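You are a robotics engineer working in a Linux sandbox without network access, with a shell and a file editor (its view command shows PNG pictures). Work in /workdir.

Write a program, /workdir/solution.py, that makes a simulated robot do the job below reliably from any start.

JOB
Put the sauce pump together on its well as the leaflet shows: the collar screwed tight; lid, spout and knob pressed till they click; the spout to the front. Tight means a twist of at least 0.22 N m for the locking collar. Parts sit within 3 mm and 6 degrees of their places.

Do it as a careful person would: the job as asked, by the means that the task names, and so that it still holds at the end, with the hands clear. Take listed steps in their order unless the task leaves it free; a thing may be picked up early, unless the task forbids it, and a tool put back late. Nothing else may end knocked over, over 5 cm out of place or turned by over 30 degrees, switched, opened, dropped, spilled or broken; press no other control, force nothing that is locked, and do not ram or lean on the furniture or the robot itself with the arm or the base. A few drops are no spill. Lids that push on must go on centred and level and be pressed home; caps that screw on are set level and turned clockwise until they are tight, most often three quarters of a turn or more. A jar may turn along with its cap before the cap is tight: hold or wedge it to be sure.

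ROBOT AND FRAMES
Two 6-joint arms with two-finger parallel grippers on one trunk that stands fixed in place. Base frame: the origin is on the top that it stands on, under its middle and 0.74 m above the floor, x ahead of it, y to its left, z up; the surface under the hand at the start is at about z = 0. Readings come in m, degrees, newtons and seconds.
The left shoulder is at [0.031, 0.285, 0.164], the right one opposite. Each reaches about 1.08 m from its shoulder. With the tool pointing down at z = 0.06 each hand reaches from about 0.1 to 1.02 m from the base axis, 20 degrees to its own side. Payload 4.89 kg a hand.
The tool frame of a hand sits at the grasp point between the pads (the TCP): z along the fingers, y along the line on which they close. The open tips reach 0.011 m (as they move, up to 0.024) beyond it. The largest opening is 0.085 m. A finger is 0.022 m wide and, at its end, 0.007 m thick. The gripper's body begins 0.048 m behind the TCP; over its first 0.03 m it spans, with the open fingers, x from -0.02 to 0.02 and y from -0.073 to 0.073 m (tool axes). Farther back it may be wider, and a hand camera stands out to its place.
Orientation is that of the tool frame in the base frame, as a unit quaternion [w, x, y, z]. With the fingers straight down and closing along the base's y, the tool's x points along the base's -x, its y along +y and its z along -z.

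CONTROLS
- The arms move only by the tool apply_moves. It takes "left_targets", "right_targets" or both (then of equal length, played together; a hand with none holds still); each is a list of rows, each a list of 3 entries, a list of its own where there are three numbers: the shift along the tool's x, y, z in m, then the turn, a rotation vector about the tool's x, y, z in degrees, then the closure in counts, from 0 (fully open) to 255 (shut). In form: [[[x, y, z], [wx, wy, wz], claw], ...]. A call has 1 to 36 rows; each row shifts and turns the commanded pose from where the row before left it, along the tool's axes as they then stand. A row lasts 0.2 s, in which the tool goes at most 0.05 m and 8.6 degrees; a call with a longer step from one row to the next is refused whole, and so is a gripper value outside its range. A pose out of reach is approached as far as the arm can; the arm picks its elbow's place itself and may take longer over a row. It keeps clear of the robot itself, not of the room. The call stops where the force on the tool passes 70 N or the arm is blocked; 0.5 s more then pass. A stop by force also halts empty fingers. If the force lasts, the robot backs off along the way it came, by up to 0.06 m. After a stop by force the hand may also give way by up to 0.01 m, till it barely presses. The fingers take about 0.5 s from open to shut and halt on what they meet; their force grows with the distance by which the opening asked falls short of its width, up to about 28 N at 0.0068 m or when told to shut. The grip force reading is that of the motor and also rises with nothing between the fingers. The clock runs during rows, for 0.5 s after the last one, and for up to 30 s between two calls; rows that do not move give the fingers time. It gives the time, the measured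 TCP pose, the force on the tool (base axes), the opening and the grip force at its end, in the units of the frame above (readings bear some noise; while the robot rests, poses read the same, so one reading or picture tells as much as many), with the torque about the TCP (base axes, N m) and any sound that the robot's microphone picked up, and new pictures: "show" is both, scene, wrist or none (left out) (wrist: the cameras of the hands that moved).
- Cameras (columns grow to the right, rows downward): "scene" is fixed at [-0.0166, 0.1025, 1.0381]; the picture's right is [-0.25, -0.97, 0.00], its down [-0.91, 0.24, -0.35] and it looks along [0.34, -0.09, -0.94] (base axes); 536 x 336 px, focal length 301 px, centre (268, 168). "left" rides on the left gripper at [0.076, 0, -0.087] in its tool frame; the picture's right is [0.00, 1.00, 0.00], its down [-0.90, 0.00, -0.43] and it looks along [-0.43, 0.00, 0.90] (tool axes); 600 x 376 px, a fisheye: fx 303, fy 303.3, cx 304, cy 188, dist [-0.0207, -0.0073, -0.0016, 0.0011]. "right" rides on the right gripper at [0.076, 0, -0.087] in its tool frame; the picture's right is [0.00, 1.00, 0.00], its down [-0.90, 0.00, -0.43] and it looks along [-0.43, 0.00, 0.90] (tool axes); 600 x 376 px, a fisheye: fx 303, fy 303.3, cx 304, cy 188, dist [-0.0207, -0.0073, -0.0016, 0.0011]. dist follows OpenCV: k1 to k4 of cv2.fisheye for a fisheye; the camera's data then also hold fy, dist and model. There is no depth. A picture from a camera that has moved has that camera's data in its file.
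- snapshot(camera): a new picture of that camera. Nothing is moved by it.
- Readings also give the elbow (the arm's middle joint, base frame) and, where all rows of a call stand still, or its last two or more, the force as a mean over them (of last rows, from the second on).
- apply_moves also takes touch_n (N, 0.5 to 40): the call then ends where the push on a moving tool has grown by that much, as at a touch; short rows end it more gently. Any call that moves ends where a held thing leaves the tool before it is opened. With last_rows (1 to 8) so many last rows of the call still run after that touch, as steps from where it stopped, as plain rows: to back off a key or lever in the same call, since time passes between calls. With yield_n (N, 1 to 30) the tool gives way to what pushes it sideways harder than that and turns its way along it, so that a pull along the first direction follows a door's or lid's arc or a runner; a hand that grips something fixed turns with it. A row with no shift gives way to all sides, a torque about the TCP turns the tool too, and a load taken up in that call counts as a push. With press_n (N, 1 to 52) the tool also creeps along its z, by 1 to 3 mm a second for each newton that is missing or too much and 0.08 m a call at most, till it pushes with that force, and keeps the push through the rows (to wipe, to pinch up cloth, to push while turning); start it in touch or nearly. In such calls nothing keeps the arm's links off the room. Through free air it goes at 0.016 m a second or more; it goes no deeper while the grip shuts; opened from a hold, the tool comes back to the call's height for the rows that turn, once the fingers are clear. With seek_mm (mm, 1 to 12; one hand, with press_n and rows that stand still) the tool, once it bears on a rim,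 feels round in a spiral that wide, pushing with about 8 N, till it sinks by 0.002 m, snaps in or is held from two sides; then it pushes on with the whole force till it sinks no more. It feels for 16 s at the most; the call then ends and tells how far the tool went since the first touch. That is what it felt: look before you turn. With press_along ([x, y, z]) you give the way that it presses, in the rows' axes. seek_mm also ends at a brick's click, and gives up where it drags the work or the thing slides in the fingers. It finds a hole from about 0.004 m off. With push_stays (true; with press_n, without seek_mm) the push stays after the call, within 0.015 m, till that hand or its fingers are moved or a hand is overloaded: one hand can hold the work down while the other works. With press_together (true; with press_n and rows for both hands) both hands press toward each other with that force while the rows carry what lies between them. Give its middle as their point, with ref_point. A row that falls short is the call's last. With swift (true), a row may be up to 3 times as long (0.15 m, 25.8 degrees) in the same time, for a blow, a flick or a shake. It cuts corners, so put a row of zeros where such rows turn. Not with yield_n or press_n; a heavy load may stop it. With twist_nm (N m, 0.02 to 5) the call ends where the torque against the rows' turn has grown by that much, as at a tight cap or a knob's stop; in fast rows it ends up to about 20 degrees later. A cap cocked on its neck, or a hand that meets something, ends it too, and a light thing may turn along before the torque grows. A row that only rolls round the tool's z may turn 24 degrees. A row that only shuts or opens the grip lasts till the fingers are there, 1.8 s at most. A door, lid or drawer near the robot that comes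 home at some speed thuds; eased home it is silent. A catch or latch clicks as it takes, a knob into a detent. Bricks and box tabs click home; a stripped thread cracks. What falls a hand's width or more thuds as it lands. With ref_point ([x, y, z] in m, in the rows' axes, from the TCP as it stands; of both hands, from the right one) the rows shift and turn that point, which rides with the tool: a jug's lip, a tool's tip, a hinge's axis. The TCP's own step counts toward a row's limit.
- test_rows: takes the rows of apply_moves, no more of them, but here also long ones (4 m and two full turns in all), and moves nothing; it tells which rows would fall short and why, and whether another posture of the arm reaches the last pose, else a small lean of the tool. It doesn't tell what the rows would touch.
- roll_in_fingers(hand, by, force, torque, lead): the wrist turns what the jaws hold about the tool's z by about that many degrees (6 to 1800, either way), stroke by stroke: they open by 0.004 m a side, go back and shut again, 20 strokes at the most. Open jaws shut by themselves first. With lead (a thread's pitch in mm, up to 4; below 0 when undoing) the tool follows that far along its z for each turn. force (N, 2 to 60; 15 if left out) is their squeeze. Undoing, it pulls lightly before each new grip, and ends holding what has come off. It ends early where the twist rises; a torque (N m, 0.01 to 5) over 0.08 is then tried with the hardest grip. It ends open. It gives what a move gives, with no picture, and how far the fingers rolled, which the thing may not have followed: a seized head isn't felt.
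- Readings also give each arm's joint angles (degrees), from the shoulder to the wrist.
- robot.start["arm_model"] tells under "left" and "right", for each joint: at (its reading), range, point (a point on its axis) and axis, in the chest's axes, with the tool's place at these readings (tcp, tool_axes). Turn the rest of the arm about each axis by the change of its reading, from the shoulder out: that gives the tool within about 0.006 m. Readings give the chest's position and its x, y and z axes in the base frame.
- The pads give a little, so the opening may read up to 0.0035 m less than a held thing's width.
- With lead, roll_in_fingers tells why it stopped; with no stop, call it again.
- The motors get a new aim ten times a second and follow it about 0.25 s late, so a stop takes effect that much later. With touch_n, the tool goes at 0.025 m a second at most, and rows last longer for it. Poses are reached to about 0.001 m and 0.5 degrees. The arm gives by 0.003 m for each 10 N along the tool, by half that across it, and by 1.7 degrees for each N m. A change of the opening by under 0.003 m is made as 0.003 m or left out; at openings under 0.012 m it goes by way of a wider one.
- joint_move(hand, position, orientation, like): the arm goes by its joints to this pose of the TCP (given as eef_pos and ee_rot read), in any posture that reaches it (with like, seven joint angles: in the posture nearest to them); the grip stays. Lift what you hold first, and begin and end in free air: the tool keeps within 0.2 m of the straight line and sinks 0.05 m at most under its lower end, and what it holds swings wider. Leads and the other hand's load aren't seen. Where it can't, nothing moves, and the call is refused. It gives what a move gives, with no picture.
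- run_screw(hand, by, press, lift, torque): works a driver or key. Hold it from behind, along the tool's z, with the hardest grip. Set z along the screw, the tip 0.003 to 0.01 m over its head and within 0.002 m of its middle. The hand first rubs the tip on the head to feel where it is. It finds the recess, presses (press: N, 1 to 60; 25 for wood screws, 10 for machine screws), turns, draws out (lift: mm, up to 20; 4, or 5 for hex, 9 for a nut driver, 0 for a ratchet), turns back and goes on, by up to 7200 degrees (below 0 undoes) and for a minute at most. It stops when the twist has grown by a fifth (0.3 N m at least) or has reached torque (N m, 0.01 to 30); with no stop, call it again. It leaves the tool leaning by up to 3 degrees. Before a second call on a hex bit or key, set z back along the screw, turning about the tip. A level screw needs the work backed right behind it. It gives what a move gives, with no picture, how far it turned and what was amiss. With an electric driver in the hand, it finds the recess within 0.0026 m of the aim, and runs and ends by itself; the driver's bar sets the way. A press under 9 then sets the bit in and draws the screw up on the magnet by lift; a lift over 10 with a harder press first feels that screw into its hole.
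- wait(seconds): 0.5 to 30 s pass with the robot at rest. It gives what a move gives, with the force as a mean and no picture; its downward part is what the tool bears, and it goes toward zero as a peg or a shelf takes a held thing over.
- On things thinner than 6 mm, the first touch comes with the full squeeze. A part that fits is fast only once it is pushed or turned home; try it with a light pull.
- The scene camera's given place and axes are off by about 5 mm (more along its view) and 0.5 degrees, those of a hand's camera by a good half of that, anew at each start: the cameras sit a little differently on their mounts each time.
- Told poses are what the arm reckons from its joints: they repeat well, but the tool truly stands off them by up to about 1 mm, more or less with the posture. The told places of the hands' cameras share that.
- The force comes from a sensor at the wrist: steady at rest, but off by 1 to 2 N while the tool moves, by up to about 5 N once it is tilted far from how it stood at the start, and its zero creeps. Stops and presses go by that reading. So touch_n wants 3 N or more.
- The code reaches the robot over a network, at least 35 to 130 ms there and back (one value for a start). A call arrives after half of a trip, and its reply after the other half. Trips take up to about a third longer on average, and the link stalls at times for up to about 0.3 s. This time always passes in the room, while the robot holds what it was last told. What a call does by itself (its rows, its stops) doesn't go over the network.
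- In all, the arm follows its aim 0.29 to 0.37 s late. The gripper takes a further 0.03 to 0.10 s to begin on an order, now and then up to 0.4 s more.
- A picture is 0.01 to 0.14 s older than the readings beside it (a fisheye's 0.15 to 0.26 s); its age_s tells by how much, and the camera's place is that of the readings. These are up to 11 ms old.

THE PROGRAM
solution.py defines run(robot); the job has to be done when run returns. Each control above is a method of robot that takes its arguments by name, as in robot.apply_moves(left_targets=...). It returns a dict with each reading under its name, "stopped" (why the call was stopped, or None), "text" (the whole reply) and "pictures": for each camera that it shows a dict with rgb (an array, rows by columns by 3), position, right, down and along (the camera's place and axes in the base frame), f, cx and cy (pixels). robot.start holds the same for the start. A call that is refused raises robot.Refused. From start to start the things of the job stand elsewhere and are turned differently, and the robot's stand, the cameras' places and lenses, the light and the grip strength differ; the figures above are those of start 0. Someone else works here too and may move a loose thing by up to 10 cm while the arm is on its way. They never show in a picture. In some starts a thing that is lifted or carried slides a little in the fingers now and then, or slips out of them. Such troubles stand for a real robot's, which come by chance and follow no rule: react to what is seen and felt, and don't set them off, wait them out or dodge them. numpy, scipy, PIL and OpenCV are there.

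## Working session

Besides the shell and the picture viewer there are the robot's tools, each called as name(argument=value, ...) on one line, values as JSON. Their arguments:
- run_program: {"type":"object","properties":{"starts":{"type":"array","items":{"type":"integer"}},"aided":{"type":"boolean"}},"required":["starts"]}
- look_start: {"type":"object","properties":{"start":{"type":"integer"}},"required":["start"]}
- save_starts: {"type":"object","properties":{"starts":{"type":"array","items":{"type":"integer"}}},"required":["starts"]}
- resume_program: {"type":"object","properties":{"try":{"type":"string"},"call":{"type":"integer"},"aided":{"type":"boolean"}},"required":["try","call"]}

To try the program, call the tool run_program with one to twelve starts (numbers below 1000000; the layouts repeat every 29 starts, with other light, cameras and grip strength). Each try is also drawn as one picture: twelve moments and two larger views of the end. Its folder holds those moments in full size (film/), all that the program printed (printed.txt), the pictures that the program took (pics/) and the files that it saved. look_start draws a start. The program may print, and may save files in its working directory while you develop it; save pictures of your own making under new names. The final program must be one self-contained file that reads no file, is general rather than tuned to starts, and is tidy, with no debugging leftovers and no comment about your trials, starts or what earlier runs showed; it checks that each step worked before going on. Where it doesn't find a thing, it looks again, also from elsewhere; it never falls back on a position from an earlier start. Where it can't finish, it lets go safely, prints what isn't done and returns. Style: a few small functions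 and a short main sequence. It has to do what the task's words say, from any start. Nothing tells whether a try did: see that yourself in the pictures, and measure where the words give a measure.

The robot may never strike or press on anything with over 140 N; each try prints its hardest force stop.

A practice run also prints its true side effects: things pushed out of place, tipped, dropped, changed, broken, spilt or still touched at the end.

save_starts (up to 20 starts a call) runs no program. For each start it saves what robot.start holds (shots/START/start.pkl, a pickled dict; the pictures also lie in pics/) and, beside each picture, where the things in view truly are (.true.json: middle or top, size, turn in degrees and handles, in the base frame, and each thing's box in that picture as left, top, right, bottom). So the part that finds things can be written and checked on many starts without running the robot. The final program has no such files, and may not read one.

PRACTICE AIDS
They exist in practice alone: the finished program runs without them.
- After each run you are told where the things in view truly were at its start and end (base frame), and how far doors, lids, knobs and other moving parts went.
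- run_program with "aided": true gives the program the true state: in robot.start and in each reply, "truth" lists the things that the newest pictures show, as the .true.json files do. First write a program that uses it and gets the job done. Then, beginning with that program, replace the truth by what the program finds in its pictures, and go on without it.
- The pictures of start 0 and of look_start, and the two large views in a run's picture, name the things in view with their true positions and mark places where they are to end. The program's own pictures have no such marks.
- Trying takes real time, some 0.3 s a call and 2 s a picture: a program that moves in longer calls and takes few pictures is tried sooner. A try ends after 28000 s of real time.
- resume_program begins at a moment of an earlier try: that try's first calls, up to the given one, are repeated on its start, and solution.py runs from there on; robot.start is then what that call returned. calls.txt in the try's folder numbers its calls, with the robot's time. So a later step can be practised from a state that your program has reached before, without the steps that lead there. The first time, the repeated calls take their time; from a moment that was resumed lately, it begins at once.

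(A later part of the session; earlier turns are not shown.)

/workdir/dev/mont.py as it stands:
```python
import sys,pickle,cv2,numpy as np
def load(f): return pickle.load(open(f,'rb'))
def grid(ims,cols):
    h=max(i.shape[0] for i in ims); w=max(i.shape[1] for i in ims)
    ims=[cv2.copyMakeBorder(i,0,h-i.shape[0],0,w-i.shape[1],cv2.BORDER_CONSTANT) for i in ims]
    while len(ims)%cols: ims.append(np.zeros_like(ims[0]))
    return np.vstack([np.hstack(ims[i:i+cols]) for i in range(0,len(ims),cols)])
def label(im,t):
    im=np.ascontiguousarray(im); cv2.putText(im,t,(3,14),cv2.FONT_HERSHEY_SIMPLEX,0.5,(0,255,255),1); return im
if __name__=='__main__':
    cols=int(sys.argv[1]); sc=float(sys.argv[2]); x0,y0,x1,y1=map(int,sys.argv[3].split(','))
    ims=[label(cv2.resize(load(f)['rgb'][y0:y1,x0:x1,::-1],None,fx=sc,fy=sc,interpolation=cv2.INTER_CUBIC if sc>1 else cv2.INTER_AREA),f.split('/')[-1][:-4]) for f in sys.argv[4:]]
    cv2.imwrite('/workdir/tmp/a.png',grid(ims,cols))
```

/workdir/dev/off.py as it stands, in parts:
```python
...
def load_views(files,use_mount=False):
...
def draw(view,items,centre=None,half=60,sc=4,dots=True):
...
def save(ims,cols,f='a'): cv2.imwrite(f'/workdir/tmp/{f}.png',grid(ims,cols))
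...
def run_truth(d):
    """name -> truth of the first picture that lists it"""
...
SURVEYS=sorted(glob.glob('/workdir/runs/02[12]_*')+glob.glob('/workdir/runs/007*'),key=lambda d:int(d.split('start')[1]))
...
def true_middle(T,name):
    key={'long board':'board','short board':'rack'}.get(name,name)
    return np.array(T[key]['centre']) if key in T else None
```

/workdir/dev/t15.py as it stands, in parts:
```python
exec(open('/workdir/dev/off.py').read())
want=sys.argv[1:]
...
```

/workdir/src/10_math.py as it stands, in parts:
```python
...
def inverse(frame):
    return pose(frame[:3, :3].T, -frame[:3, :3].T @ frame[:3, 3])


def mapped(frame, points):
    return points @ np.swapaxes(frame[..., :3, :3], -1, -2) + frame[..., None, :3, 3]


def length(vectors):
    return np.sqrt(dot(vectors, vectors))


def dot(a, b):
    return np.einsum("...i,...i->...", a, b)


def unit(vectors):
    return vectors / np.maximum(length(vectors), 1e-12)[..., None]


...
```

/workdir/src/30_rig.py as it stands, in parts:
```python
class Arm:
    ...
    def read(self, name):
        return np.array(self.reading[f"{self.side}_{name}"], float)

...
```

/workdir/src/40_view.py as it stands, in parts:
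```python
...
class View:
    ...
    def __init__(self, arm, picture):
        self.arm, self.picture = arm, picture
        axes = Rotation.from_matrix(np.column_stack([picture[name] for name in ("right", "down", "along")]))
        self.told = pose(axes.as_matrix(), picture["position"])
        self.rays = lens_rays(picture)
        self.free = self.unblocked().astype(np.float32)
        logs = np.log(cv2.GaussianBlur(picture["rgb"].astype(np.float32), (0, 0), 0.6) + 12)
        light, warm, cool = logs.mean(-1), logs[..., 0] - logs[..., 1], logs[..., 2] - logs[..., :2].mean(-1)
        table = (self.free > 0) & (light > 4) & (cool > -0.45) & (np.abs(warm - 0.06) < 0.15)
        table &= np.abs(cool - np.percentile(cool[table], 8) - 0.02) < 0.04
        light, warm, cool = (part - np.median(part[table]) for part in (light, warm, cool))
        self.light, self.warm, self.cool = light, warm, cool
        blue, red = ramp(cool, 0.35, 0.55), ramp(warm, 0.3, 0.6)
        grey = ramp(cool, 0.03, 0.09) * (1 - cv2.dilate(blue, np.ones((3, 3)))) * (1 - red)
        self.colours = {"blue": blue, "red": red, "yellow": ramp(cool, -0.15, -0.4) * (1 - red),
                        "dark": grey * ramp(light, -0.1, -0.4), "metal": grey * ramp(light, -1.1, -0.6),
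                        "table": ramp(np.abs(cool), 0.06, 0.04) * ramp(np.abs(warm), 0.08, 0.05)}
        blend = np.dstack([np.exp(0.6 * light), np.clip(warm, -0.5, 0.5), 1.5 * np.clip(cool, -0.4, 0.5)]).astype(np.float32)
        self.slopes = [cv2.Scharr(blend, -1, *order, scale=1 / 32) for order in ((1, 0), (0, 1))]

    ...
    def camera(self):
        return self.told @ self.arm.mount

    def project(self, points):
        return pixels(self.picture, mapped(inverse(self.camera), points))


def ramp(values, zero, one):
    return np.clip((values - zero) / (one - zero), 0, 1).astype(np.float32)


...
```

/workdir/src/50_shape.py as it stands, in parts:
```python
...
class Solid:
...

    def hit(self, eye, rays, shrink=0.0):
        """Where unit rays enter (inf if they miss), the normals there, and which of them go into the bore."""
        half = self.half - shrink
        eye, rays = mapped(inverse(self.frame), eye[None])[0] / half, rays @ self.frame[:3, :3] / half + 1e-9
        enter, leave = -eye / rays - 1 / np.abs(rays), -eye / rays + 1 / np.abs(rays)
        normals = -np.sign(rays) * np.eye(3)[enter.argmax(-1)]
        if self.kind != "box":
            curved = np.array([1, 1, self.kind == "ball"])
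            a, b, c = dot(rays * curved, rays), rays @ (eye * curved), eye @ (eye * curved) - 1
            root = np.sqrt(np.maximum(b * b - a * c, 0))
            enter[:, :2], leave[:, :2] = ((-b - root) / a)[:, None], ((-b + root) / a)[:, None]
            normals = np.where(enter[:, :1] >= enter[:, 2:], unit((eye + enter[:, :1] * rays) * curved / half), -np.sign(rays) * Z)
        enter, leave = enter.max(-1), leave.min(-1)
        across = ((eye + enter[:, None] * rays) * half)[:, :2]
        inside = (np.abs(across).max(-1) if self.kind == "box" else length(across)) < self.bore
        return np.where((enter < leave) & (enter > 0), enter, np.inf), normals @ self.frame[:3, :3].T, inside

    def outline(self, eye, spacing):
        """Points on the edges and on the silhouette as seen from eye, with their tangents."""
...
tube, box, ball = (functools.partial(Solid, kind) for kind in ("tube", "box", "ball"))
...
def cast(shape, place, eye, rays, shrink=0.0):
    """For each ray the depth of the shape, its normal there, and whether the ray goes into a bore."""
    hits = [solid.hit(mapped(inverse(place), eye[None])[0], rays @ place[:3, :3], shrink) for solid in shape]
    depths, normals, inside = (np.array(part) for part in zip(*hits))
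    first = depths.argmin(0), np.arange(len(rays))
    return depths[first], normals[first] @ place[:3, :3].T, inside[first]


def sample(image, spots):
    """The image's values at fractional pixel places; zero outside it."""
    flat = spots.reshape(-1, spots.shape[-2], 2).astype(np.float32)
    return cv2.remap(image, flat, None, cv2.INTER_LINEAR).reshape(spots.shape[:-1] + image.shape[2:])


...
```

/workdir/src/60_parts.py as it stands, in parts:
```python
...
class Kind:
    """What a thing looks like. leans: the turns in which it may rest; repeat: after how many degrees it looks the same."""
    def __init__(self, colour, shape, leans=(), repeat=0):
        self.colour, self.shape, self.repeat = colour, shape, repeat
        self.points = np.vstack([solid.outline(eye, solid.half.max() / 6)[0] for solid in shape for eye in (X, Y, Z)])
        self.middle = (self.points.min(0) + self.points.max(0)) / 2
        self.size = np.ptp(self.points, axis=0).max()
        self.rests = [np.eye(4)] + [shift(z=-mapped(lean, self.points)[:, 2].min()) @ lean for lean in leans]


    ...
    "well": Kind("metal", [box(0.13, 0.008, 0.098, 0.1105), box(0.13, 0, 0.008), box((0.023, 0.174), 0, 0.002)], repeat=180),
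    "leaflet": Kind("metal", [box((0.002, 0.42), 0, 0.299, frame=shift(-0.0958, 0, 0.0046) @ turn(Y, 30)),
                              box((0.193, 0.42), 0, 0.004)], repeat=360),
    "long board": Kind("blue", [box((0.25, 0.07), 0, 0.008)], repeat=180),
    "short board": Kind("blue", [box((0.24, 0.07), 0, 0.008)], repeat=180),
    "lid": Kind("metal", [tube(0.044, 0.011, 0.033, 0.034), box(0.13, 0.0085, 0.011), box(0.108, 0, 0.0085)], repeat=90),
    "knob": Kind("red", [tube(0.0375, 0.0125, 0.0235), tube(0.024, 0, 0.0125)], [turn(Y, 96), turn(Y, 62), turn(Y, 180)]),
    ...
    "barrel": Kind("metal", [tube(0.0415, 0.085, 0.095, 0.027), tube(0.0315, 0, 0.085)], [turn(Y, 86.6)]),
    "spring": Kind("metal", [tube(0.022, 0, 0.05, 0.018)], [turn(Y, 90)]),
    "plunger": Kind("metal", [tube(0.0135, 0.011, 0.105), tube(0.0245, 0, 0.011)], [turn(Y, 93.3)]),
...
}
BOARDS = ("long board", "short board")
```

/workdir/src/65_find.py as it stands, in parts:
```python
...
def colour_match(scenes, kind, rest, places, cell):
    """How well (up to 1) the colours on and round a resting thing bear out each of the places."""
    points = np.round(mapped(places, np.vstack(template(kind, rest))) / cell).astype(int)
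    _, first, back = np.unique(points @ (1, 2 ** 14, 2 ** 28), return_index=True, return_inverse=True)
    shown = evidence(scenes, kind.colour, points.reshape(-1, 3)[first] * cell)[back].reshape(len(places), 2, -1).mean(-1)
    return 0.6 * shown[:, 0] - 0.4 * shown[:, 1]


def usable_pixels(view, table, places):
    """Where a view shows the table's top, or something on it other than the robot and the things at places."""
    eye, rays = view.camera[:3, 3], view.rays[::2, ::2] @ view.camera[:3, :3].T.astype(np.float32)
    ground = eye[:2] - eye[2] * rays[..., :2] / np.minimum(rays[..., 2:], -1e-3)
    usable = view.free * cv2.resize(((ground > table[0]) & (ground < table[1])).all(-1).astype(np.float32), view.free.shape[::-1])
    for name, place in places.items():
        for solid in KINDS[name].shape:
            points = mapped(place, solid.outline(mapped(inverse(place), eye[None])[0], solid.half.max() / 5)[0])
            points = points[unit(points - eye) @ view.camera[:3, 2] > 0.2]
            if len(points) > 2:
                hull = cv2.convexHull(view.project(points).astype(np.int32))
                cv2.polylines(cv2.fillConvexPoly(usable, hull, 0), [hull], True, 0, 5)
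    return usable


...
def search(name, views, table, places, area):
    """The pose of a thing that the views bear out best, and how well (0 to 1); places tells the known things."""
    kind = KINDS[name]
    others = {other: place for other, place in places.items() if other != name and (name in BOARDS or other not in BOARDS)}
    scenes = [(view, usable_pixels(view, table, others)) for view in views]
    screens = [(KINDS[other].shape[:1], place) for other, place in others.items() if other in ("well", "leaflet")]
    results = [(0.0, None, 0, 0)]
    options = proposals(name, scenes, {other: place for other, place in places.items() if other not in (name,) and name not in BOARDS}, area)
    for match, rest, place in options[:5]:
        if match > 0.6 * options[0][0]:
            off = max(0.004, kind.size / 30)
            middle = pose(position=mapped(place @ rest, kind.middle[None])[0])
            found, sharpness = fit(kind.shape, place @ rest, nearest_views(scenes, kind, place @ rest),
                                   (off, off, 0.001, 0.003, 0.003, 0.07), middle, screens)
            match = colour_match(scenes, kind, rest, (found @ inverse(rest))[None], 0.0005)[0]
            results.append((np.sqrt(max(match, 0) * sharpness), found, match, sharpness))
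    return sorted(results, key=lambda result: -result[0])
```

View /workdir/tmp/a.png

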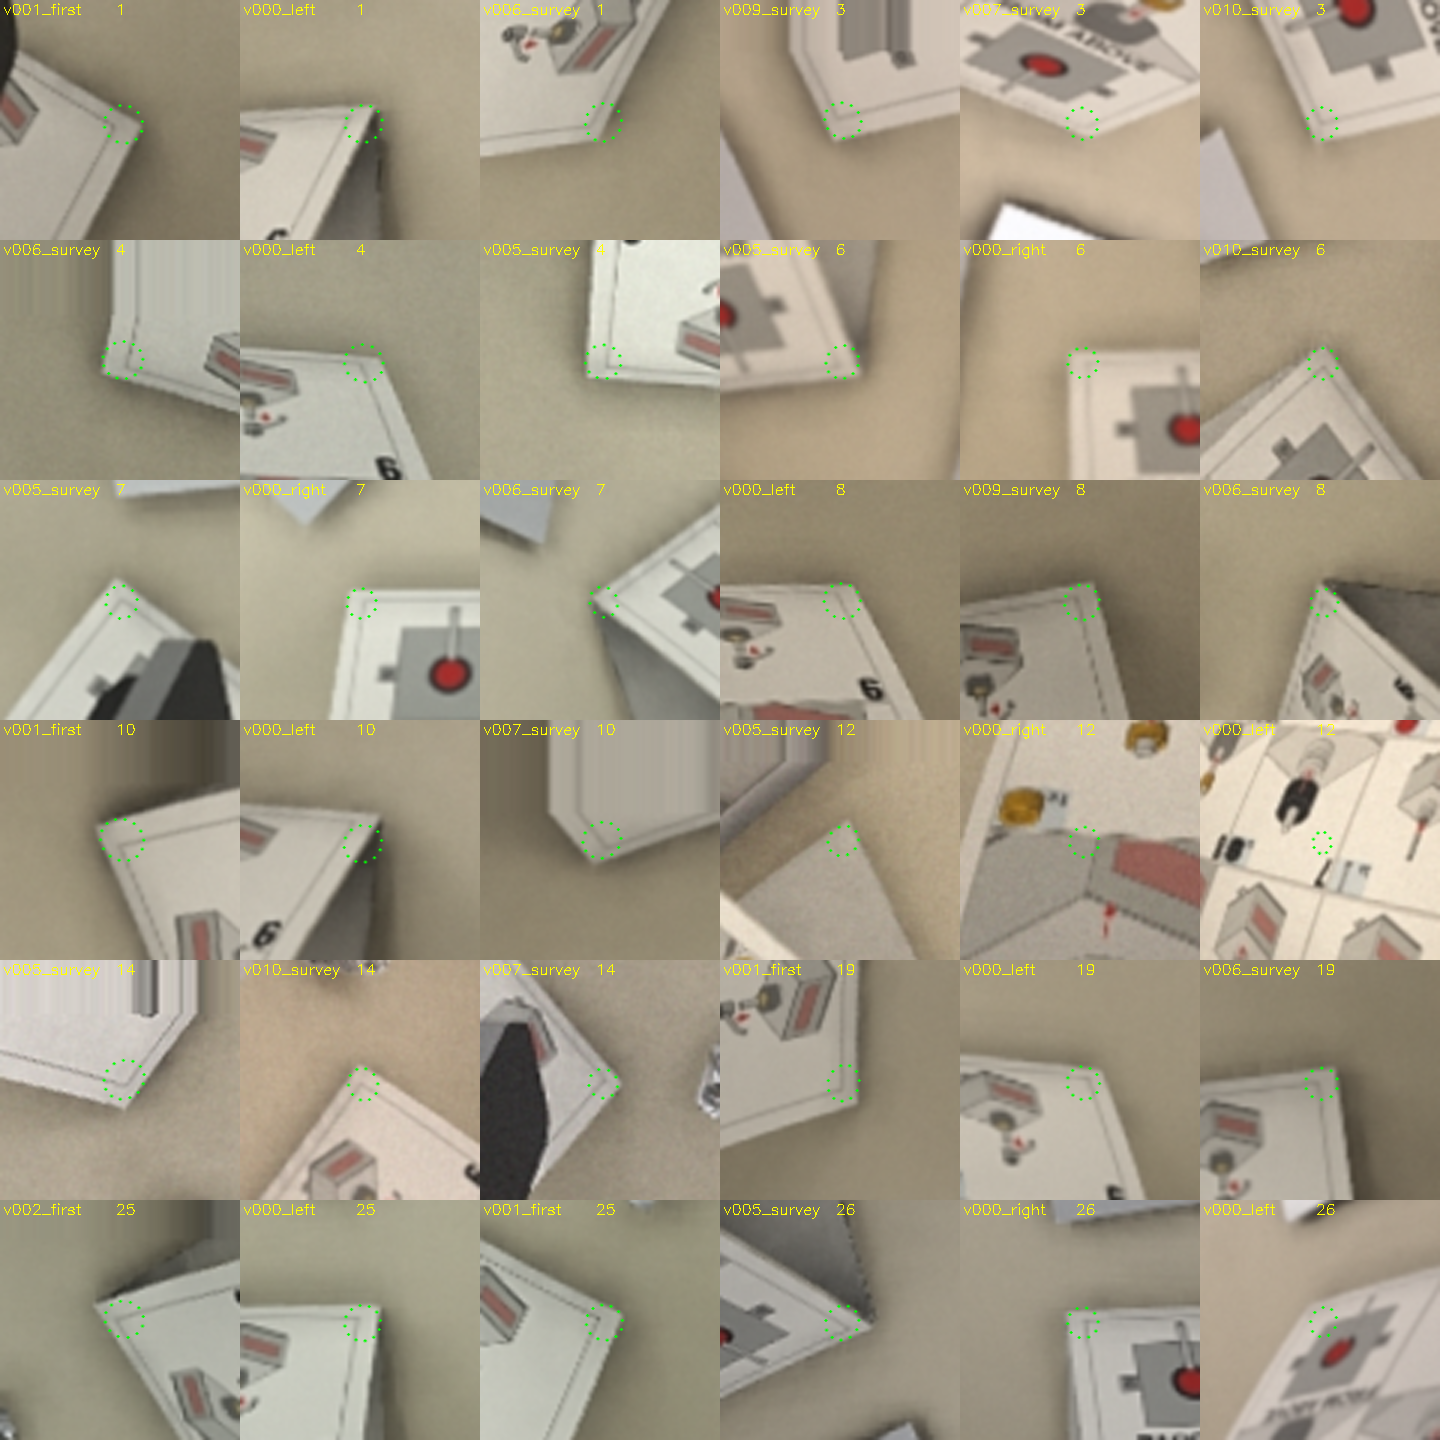

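```bash
cd /workdir && python3 - <<'E'
s=open('src/50_shape.py').read()
s=s.replace('''    def hit(self, eye, rays, shrink=0.0):''','''    def hull(self, grow=0.0):
        """Points all over the surface, grown by so much."""
        cube = np.array([point for point in itertools.product((-1, -0.5, 0, 0.5, 1), repeat=3) if np.abs(point).max() == 1])
        if self.kind == "tube":
            cube[:, :2] = unit(cube[:, :2])
        return mapped(self.frame, (unit(cube) if self.kind == "ball" else cube) * (self.half + grow))

    def hit(self, eye, rays, shrink=0.0):''')
open('src/50_shape.py','w').write(s)
s=open('src/60_parts.py').read()
s=s.replace("np.vstack([solid.outline(eye, solid.half.max() / 6)[0] for solid in shape for eye in (X, Y, Z)])","np.vstack([solid.hull() for solid in shape])")
s=s.replace('"leaflet": Kind("metal"','"leaflet": Kind("grey"').replace('"spring": Kind("metal"','"spring": Kind("grey"')
s=s.replace('''    "long board": Kind("blue", [box((0.25, 0.07), 0, 0.008)], repeat=180),
    "short board": Kind("blue", [box((0.24, 0.07), 0, 0.008)], repeat=180),
''','''    "board": Kind("blue", [box((0.245, 0.07), 0, 0.008)], repeat=180),
    "other board": Kind("blue", [box((0.245, 0.07), 0, 0.008)], repeat=180),
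''').replace('("long board", "short board")','("board", "other board")')
open('src/60_parts.py','w').write(s)
s=open('src/40_view.py').read()
s=s.replace('"dark": grey *','"grey": grey, "dark": grey *')
open('src/40_view.py','w').write(s)
s=open('src/65_find.py').read()
s=s.replace('''            points = mapped(place, solid.outline(mapped(inverse(place), eye[None])[0], solid.half.max() / 5)[0])
''','''            points = mapped(place, solid.hull(0.002))
''')
s=s.replace('''def usable_pixels(''','''def silhouette_match(scenes, kind, place):
    """How well (up to 1) the thing's colour fills its outline in the views, and ends there. Upright metal mirrors the table."""
    rng, margin, sums = np.random.default_rng(0), max(0.008, kind.size / 12), np.zeros((2, 2))
    cloud = np.vstack([mapped(place @ solid.frame, rng.uniform(-1, 1, (600, 3)) * (solid.half + grow))
                       for solid in kind.shape for grow in (0, margin)])
    for view, usable in scenes:
        eye, spots = view.camera[:3, 3], view.project(cloud)[None]
        sure, rays = sample(usable, spots)[0] * np.minimum(0.1 / dot(cloud - eye, cloud - eye), 2), unit(cloud - eye)
        if sure.any():
            depth, normals, in_bore = cast(kind.shape, place, eye, rays, 0.0005)
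            upward = rays[:, 2] - 2 * dot(rays, normals) * normals[:, 2] > 0.15
            inside = np.isfinite(depth) & ~in_bore & (upward | (kind.colour != "metal"))
            around = np.isinf(cast(kind.shape, place, eye, rays, -0.25 * margin)[0])
            weights = np.array([inside, around]) * sure / np.maximum([inside.sum(), around.sum()], 30)[:, None]
            sums += weights @ np.column_stack([2 * sample(view.colours[kind.colour], spots)[0] - 1, np.ones(len(cloud))])
    return sums[:, 0] / (sums[:, 1] + 0.25) @ (0.5, -0.5)


def usable_pixels(''')
s=s.replace("match = colour_match(scenes, kind, rest, (found @ inverse(rest))[None], 0.0005)[0]","match = silhouette_match(scenes, kind, found)")
s=s.replace("for match, rest, place in options[:5]:\n        if match > 0.6 * options[0][0]:","for match, rest, place in options:\n        if match > 0.4 * options[0][0]:")
open('src/65_find.py','w').write(s)
s=open('dev/off.py').read()
s=s.replace('''    key={'long board':'board','short board':'rack'}.get(name,name)
    return np.array(T[key]['centre']) if key in T else None''','''    if name in BOARDS: return None
    return np.array(T[name]['centre']) if name in T else None''')
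open('dev/off.py','w').write(s)
E
cat > dev/sum.py <<'E'
import sys,re
for l in sys.stdin:
    if l.startswith('/'): print(l.strip()[14:]); continue
    p=l.split('|'); 
    if len(p)<2: print(l.rstrip()); continue
    f=lambda s:(float(s.split()[0]),float(s.split()[3]))
    a=f(p[1]); b=f(p[2]) if len(p)>2 else (0,0)
    if a[0]<.33 or a[1]>10 or (b[0]>a[0]-.06 and 'board' not in l): print(l.rstrip())
E
cat > dev/all15.sh <<'E'
export OMP_NUM_THREADS=1 OPENBLAS_NUM_THREADS=1; cd /workdir
python3 dev/t15.py 0 1 2 3 4 5 6 7 8 9 10 11 > tmp/o1.txt &  python3 dev/t15.py 12 13 14 16 19 20 21 23 24 25 26 27 > tmp/o2.txt; wait; cat tmp/o1.txt tmp/o2.txt | python3 dev/sum.py
E
bash dev/all15.sh
```

```text
007_start0 10 [-0.06 -0.74  0.72  0.72]
  plunger     1.7s  | 0.32 (0.31,0.34) err 5 t0 | 0.20 (0.18,0.22) err 479 t93
021_start1 13 [-0.06 -0.58  0.72  0.88]
021_start2 13 [-0.08 -0.74  0.72  0.74]
  knob        3.9s  | 0.69 (0.75,0.63) err 5 t0 | 0.66 (0.84,0.51) err 2 t180
  spring      1.6s  | 0.21 (0.42,0.11) err 470 t90 | 0.21 (0.27,0.15) err 433 t0
  ball        0.4s  | 0.29 (0.40,0.21) err 194 t0 | 0.22 (0.40,0.12) err 321 t0
007_start3 11 [-0.06 -0.5   0.72  0.86]
021_start4 13 [-0.06 -0.78  0.74  0.68]
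  ball        0.4s  | 0.25 (0.41,0.15) err 818 t0 | 0.24 (0.41,0.14) err 667 t0
021_start5 13 [-0.12 -0.68  0.68  0.78]
  spring      1.8s  | 0.47 (0.60,0.37) err 226 t0 | 0.46 (0.78,0.28) err 2 t0
021_start6 13 [-0.06 -0.6   0.72  0.88]
021_start7 13 [-0.08 -0.5   0.72  1.  ]
021_start12 13 [-0.08 -0.78  0.72  0.68]
  collar      0.4s  | 0.48 (0.62,0.37) err 5 t0 | 0.43 (0.48,0.39) err 6 t0
  spout       5.7s  | 0.36 (0.45,0.29) err 8 t90 | 0.32 (0.45,0.22) err 12 t0
021_start13 13 [-0.06 -0.78  0.72  0.7 ]
022_start14 13 [-0.06 -0.68  0.72  0.78]
022_start16 8 [-0.12 -0.94  0.66  0.54]
022_start19 13 [-0.08 -0.68  0.72  0.78]
  knob        3.6s  | 0.67 (0.81,0.55) err 8 t62 | 0.65 (0.77,0.55) err 10 t0
022_start20 7 [-0.08 -0.48  0.72  0.92]
  leaflet     1.5s  | 0.34 (0.49,0.24) err 26 t0 | 0.27 (0.30,0.26) err 213 t0
  spout       3.9s  | 0.25 (0.50,0.13) err 300 t0 | 0.23 (0.37,0.14) err 251 t0
  spring      1.2s  | 0.25 (0.34,0.19) err 18 t90 | 0.18 (0.27,0.13) err 310 t90
  plunger     1.5s  | 0.43 (0.46,0.39) err 18 t0 | 0.39 (0.41,0.38) err 465 t93
  ball        0.2s  | 0.00 (0.30,0.00) err 571 t0 | 0.00 (0.40,0.00) err 420 t0
022_start21 13 [-0.08 -0.74  0.72  0.74]
  knob        3.9s  | 0.59 (0.78,0.45) err 1 t180 | 0.56 (0.66,0.48) err 6 t0
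  ring        1.6s  | 0.54 (0.70,0.42) err 6 t0 | 0.52 (0.77,0.35) err 4 t90
  ball        0.4s  | 0.11 (0.42,0.03) err 805 t0 | 0.10 (0.40,0.03) err 849 t0
022_start23 2 [ 0.14 -0.88  0.72  0.56]
  barrel      1.1s  | 0.15 (0.31,0.08) err 500 t87 | 0.15 (0.22,0.10) err 469 t87
007_start24 11 [-0.12 -0.6   0.68  0.88]
  collar      0.4s  | 0.52 (0.71,0.39) err 5 t0 | 0.50 (0.67,0.37) err 7 t0
  barrel      1.6s  | 0.45 (0.65,0.31) err 7 t87 | 0.42 (0.66,0.27) err 7 t87
022_start25 13 [-0.06 -0.6   0.72  0.88]
  ring        1.5s  | 0.20 (0.27,0.15) err 318 t90 | 0.11 (0.05,0.24) err 572 t90
022_start26 13 [-0.08 -0.58  0.72  0.9 ]
  ball        0.4s  | 0.32 (0.53,0.20) err 3 t0 | 0.19 (0.38,0.09) err 101 t0
022_start27 10 [-0.06 -0.58  0.72  0.88]
  spring      1.6s  | 0.28 (0.51,0.15) err 15 t90 | 0.24 (0.43,0.14) err 19 t90Traceback (most recent call last):
  File "/workdir/dev/t15.py", line 11, in <module>
    t=time.time(); r=search(n,V,table,P,table); t=time.time()-t
                     ~~~~~~^^^^^^^^^^^^^^^^^^^
  File "/workdir/src/65_find.py", line 123, in search
    found, sharpness = fit(kind.shape, place @ rest, nearest_views(scenes, kind, place @ rest),
                       ~~~^^^^^^^^^^^^^^^^^^^^^^^^^^^^^^^^^^^^^^^^^^^^^^^^^^^^^^^^^^^^^^^^^^^^^
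                           (off, off, 0.001, 0.003, 0.003, 0.07), middle, screens)
                           ^^^^^^^^^^^^^^^^^^^^^^^^^^^^^^^^^^^^^^^^^^^^^^^^^^^^^^^
  File "/workdir/src/50_shape.py", line 164, in fit
    strength = np.vstack([edge.strength for edge in edges])
    return _nx.concatenate(arrs, 0, dtype=dtype, casting=casting)
           ~~~~~~~~~~~~~~~^^^^^^^^^^^^^^^^^^^^^^^^^^^^^^^^^^^^^^^
ValueError: need at least one array to concatenate
```

```bash
cd /workdir && cat > dev/t17.py <<'E'
exec(open('/workdir/dev/off.py').read())
ims=[]
for a in sys.argv[1:]:
    n,s=a.split(':'); d=[d for d in SURVEYS if d.split('start')[1]==s][0]
    V=load_views(sorted(glob.glob(d+'/v*.pkl'))); T=run_truth(d); c=np.array(T[n]['centre']); print(a,T[n])
    ok=[v for v in V if (lambda p:5<p[0]<595 and 5<p[1]<371)(v.project(c[None])[0]) and (c-v.camera[:3,3])@v.camera[:3,2]>0]
    ok=sorted(ok,key=lambda v:-(sample(v.free,v.project(c[None])[None])[0,0]+.3)/length(c-v.camera[:3,3]))[:4]; ok+=V[:1]*(4-len(ok))
    for v in ok:
        im=draw(v,[],c,40,3); cv2.circle(im,(120,120),40,(0,255,0) if sample(v.free,v.project(c[None])[None])[0,0] else (0,0,255),1); ims.append(label(im,' '*14+a))
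save(ims,8)
E
python3 dev/t17.py ball:2 ball:4 ball:21 spring:2 spring:27 ring:25 knob:19 ring:21 collar:14 spout:7 spout:24 ball:7
```

```text
ball:2 {'name': 'valve ball', 'centre': [0.335, 0.039, 0.016], 'size': [0.016, 0.016, 0.016], 'yaw': 29.0, 'tilt': 0, 'foot_top_z': [0.008, 0.024]}
ball:4 {'name': 'valve ball', 'centre': [0.318, -0.043, 0.016], 'size': [0.016, 0.016, 0.016], 'yaw': 9.0, 'tilt': 0, 'foot_top_z': [0.008, 0.024]}
ball:21 {'name': 'valve ball', 'centre': [0.449, -0.008, 0.008], 'size': [0.016, 0.016, 0.016], 'yaw': 97.0, 'tilt': 0, 'foot_top_z': [0.0, 0.016]}
spring:2 {'name': 'pump spring', 'centre': [0.145, 0.043, 0.025], 'size': [0.022, 0.022, 0.05], 'yaw': -172.0, 'tilt': 0, 'foot_top_z': [0.0, 0.05]}
spring:27 {'name': 'pump spring', 'centre': [0.154, 0.198, 0.025], 'size': [0.022, 0.022, 0.05], 'yaw': 80.0, 'tilt': 0, 'foot_top_z': [0.0, 0.05]}
ring:25 {'name': 'portion ring', 'centre': [0.319, 0.149, 0.016], 'size': [0.025, 0.025, 0.015], 'yaw': -46.0, 'tilt': 0, 'foot_top_z': [0.008, 0.023]}
knob:19 {'name': 'pump knob', 'centre': [0.187, -0.209, 0.019], 'size': [0.038, 0.038, 0.026], 'yaw': 76.0, 'tilt': 96, 'foot_top_z': [-0.008, 0.045]}
ring:21 {'name': 'portion ring', 'centre': [0.294, -0.168, 0.013], 'size': [0.025, 0.025, 0.015], 'yaw': -102.0, 'tilt': 30, 'foot_top_z': [-0.001, 0.027]}
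collar:14 {'name': 'locking collar', 'centre': [0.254, -0.072, 0.018], 'size': [0.051, 0.051, 0.025], 'yaw': 140.0, 'tilt': 13, 'foot_top_z': [-0.002, 0.038]}
spout:7 {'name': 'spout head', 'centre': [0.115, 0.037, 0.01], 'size': [0.028, 0.113, 0.043], 'yaw': 160.0, 'tilt': 98, 'foot_top_z': [-0.013, 0.034]}
spout:24 {'name': 'spout head', 'centre': [0.198, -0.247, 0.028], 'size': [0.028, 0.113, 0.043], 'yaw': -1.0, 'tilt': 3, 'foot_top_z': [0.004, 0.052]}
ball:7 {'name': 'valve ball', 'centre': [0.315, 0.228, 0.016], 'size': [0.016, 0.016, 0.016], 'yaw': -111.0, 'tilt': 0, 'foot_top_z': [0.008, 0.024]}
```

View /workdir/tmp/a.png

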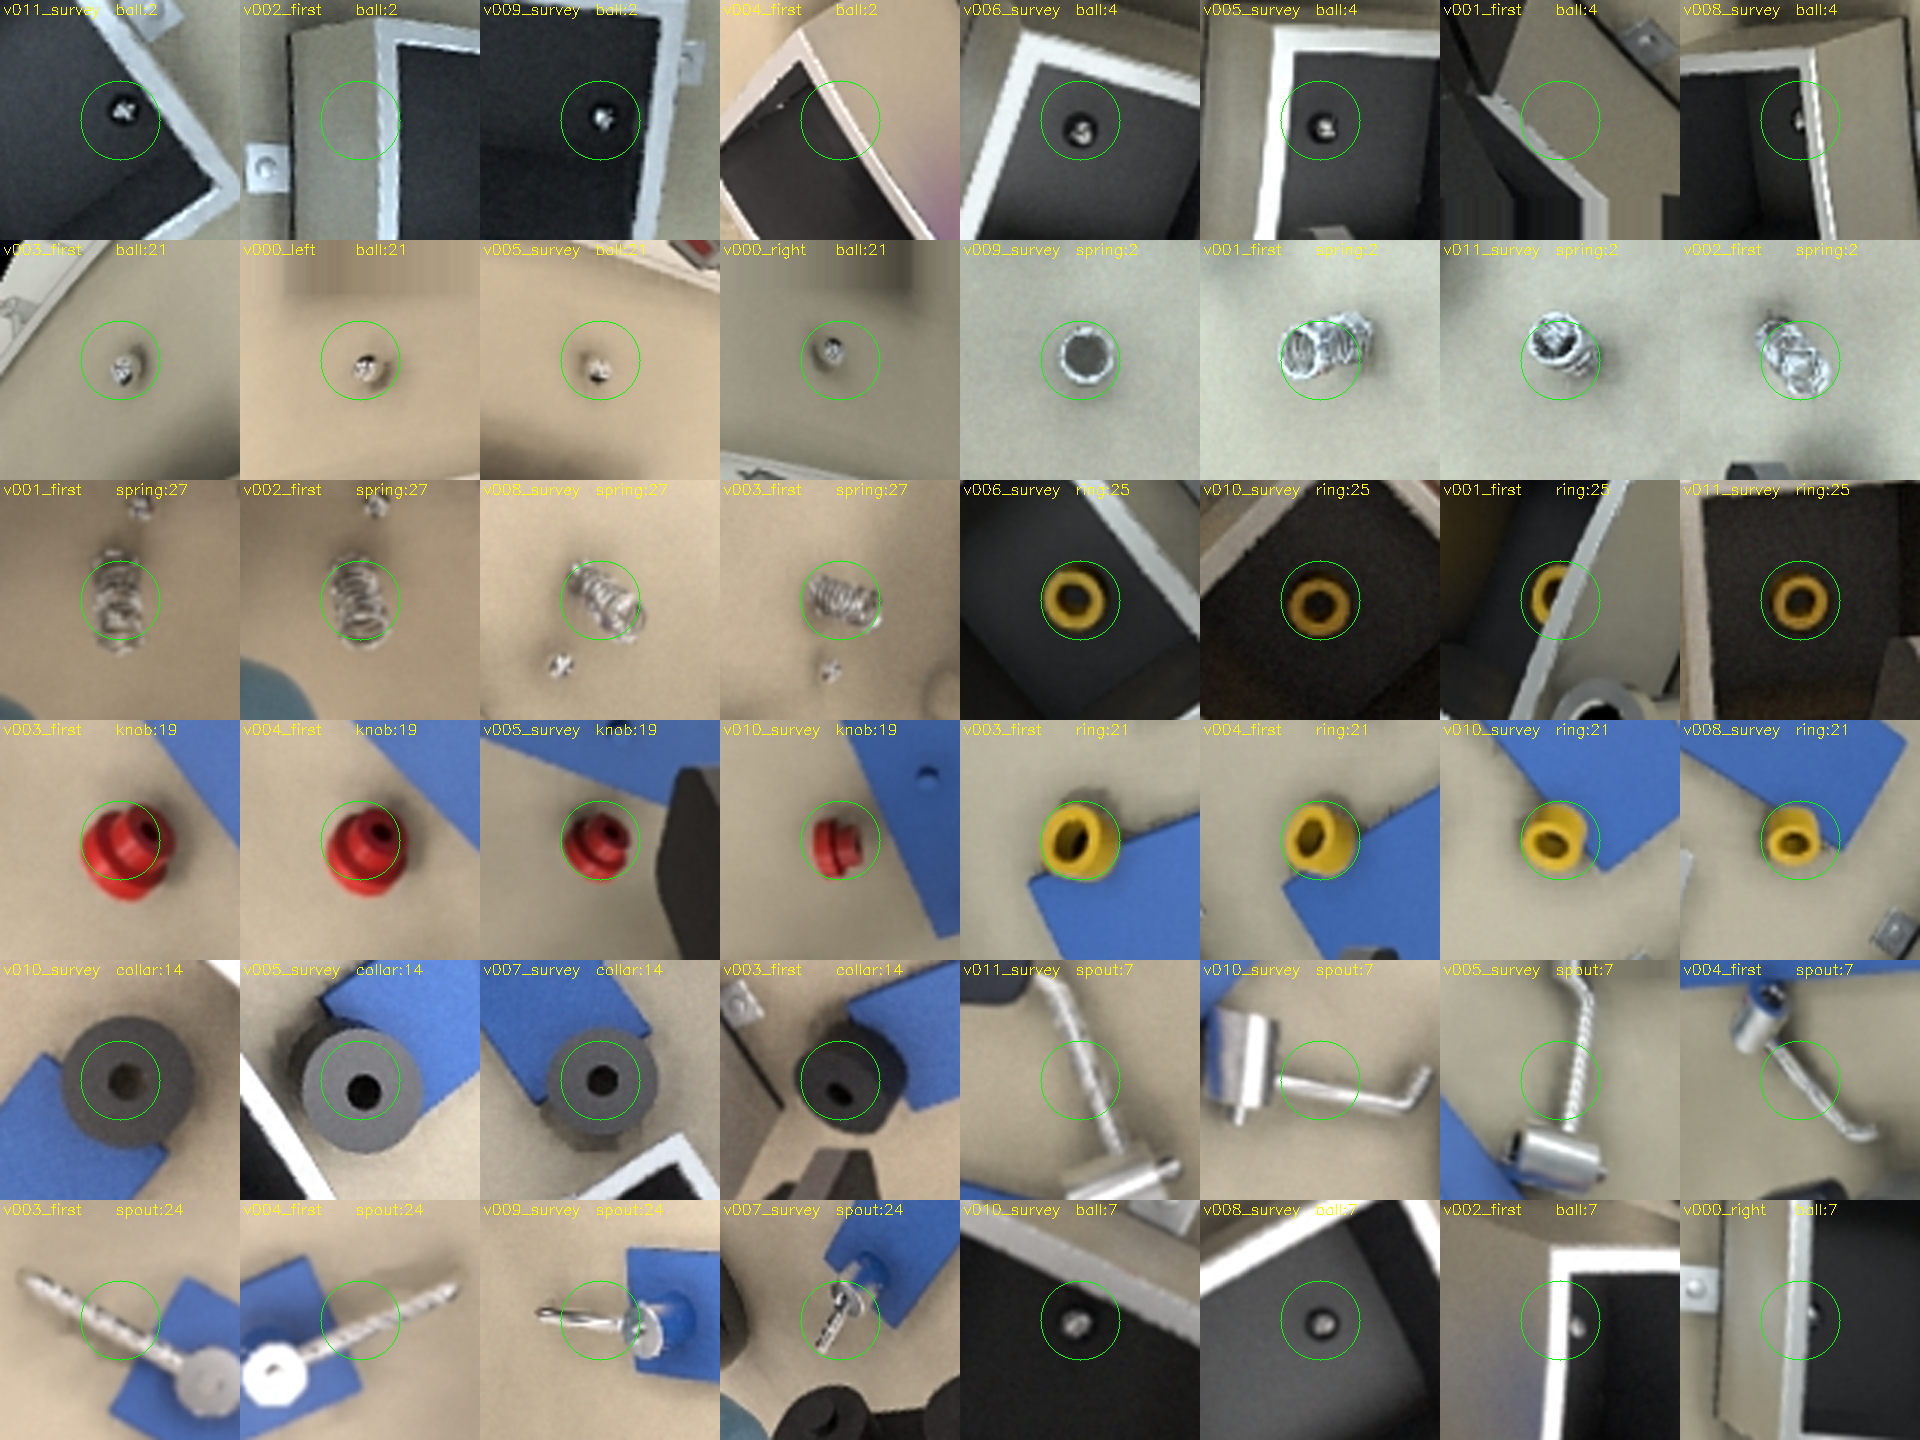

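```bash
cd /workdir
cat > dev/t18.py <<'E'
exec(open('/workdir/dev/off.py').read())
ims=[]
for a in sys.argv[1:]:
    n,s=a.split(':'); d=[d for d in SURVEYS if d.split('start')[1]==s][0]
    V=load_views(sorted(glob.glob(d+'/v*.pkl'))); T=run_truth(d); c=np.array(T[n]['centre'])
    ok=[v for v in V if (lambda p:5<p[0]<595 and 5<p[1]<371)(v.project(c[None])[0]) and (c-v.camera[:3,3])@v.camera[:3,2]>0]
    ok=sorted(ok,key=lambda v:-(sample(v.free,v.project(c[None])[None])[0,0]+.3)/length(c-v.camera[:3,3]))[:2]
    for v in ok:
        rgb=v.picture['rgb']; ims.append(label(draw(v,[],c,40,3),' '*14+a))
        b=np.dstack([v.light*60+170,v.cool*200+100,v.warm*0]).clip(0,255).astype(np.uint8)
        dd=b.astype(np.float32)-cv2.medianBlur(b,41)
        speck=np.maximum(ramp(dd[...,0]/60,.08,.2),ramp(dd[...,1]/200,.03,.08))
        for m in (v.colours['grey'],(v.cool*3+.3).clip(0,1),speck):
            v.picture['rgb']=np.dstack([(m*255).astype(np.uint8)]*3); ims.append(draw(v,[],c,40,3))
save(ims,8)
E
python3 dev/t18.py ball:2 ball:4 ball:21 ball:26 spring:2 spring:27 ball:7
```

```text
(no output)
```

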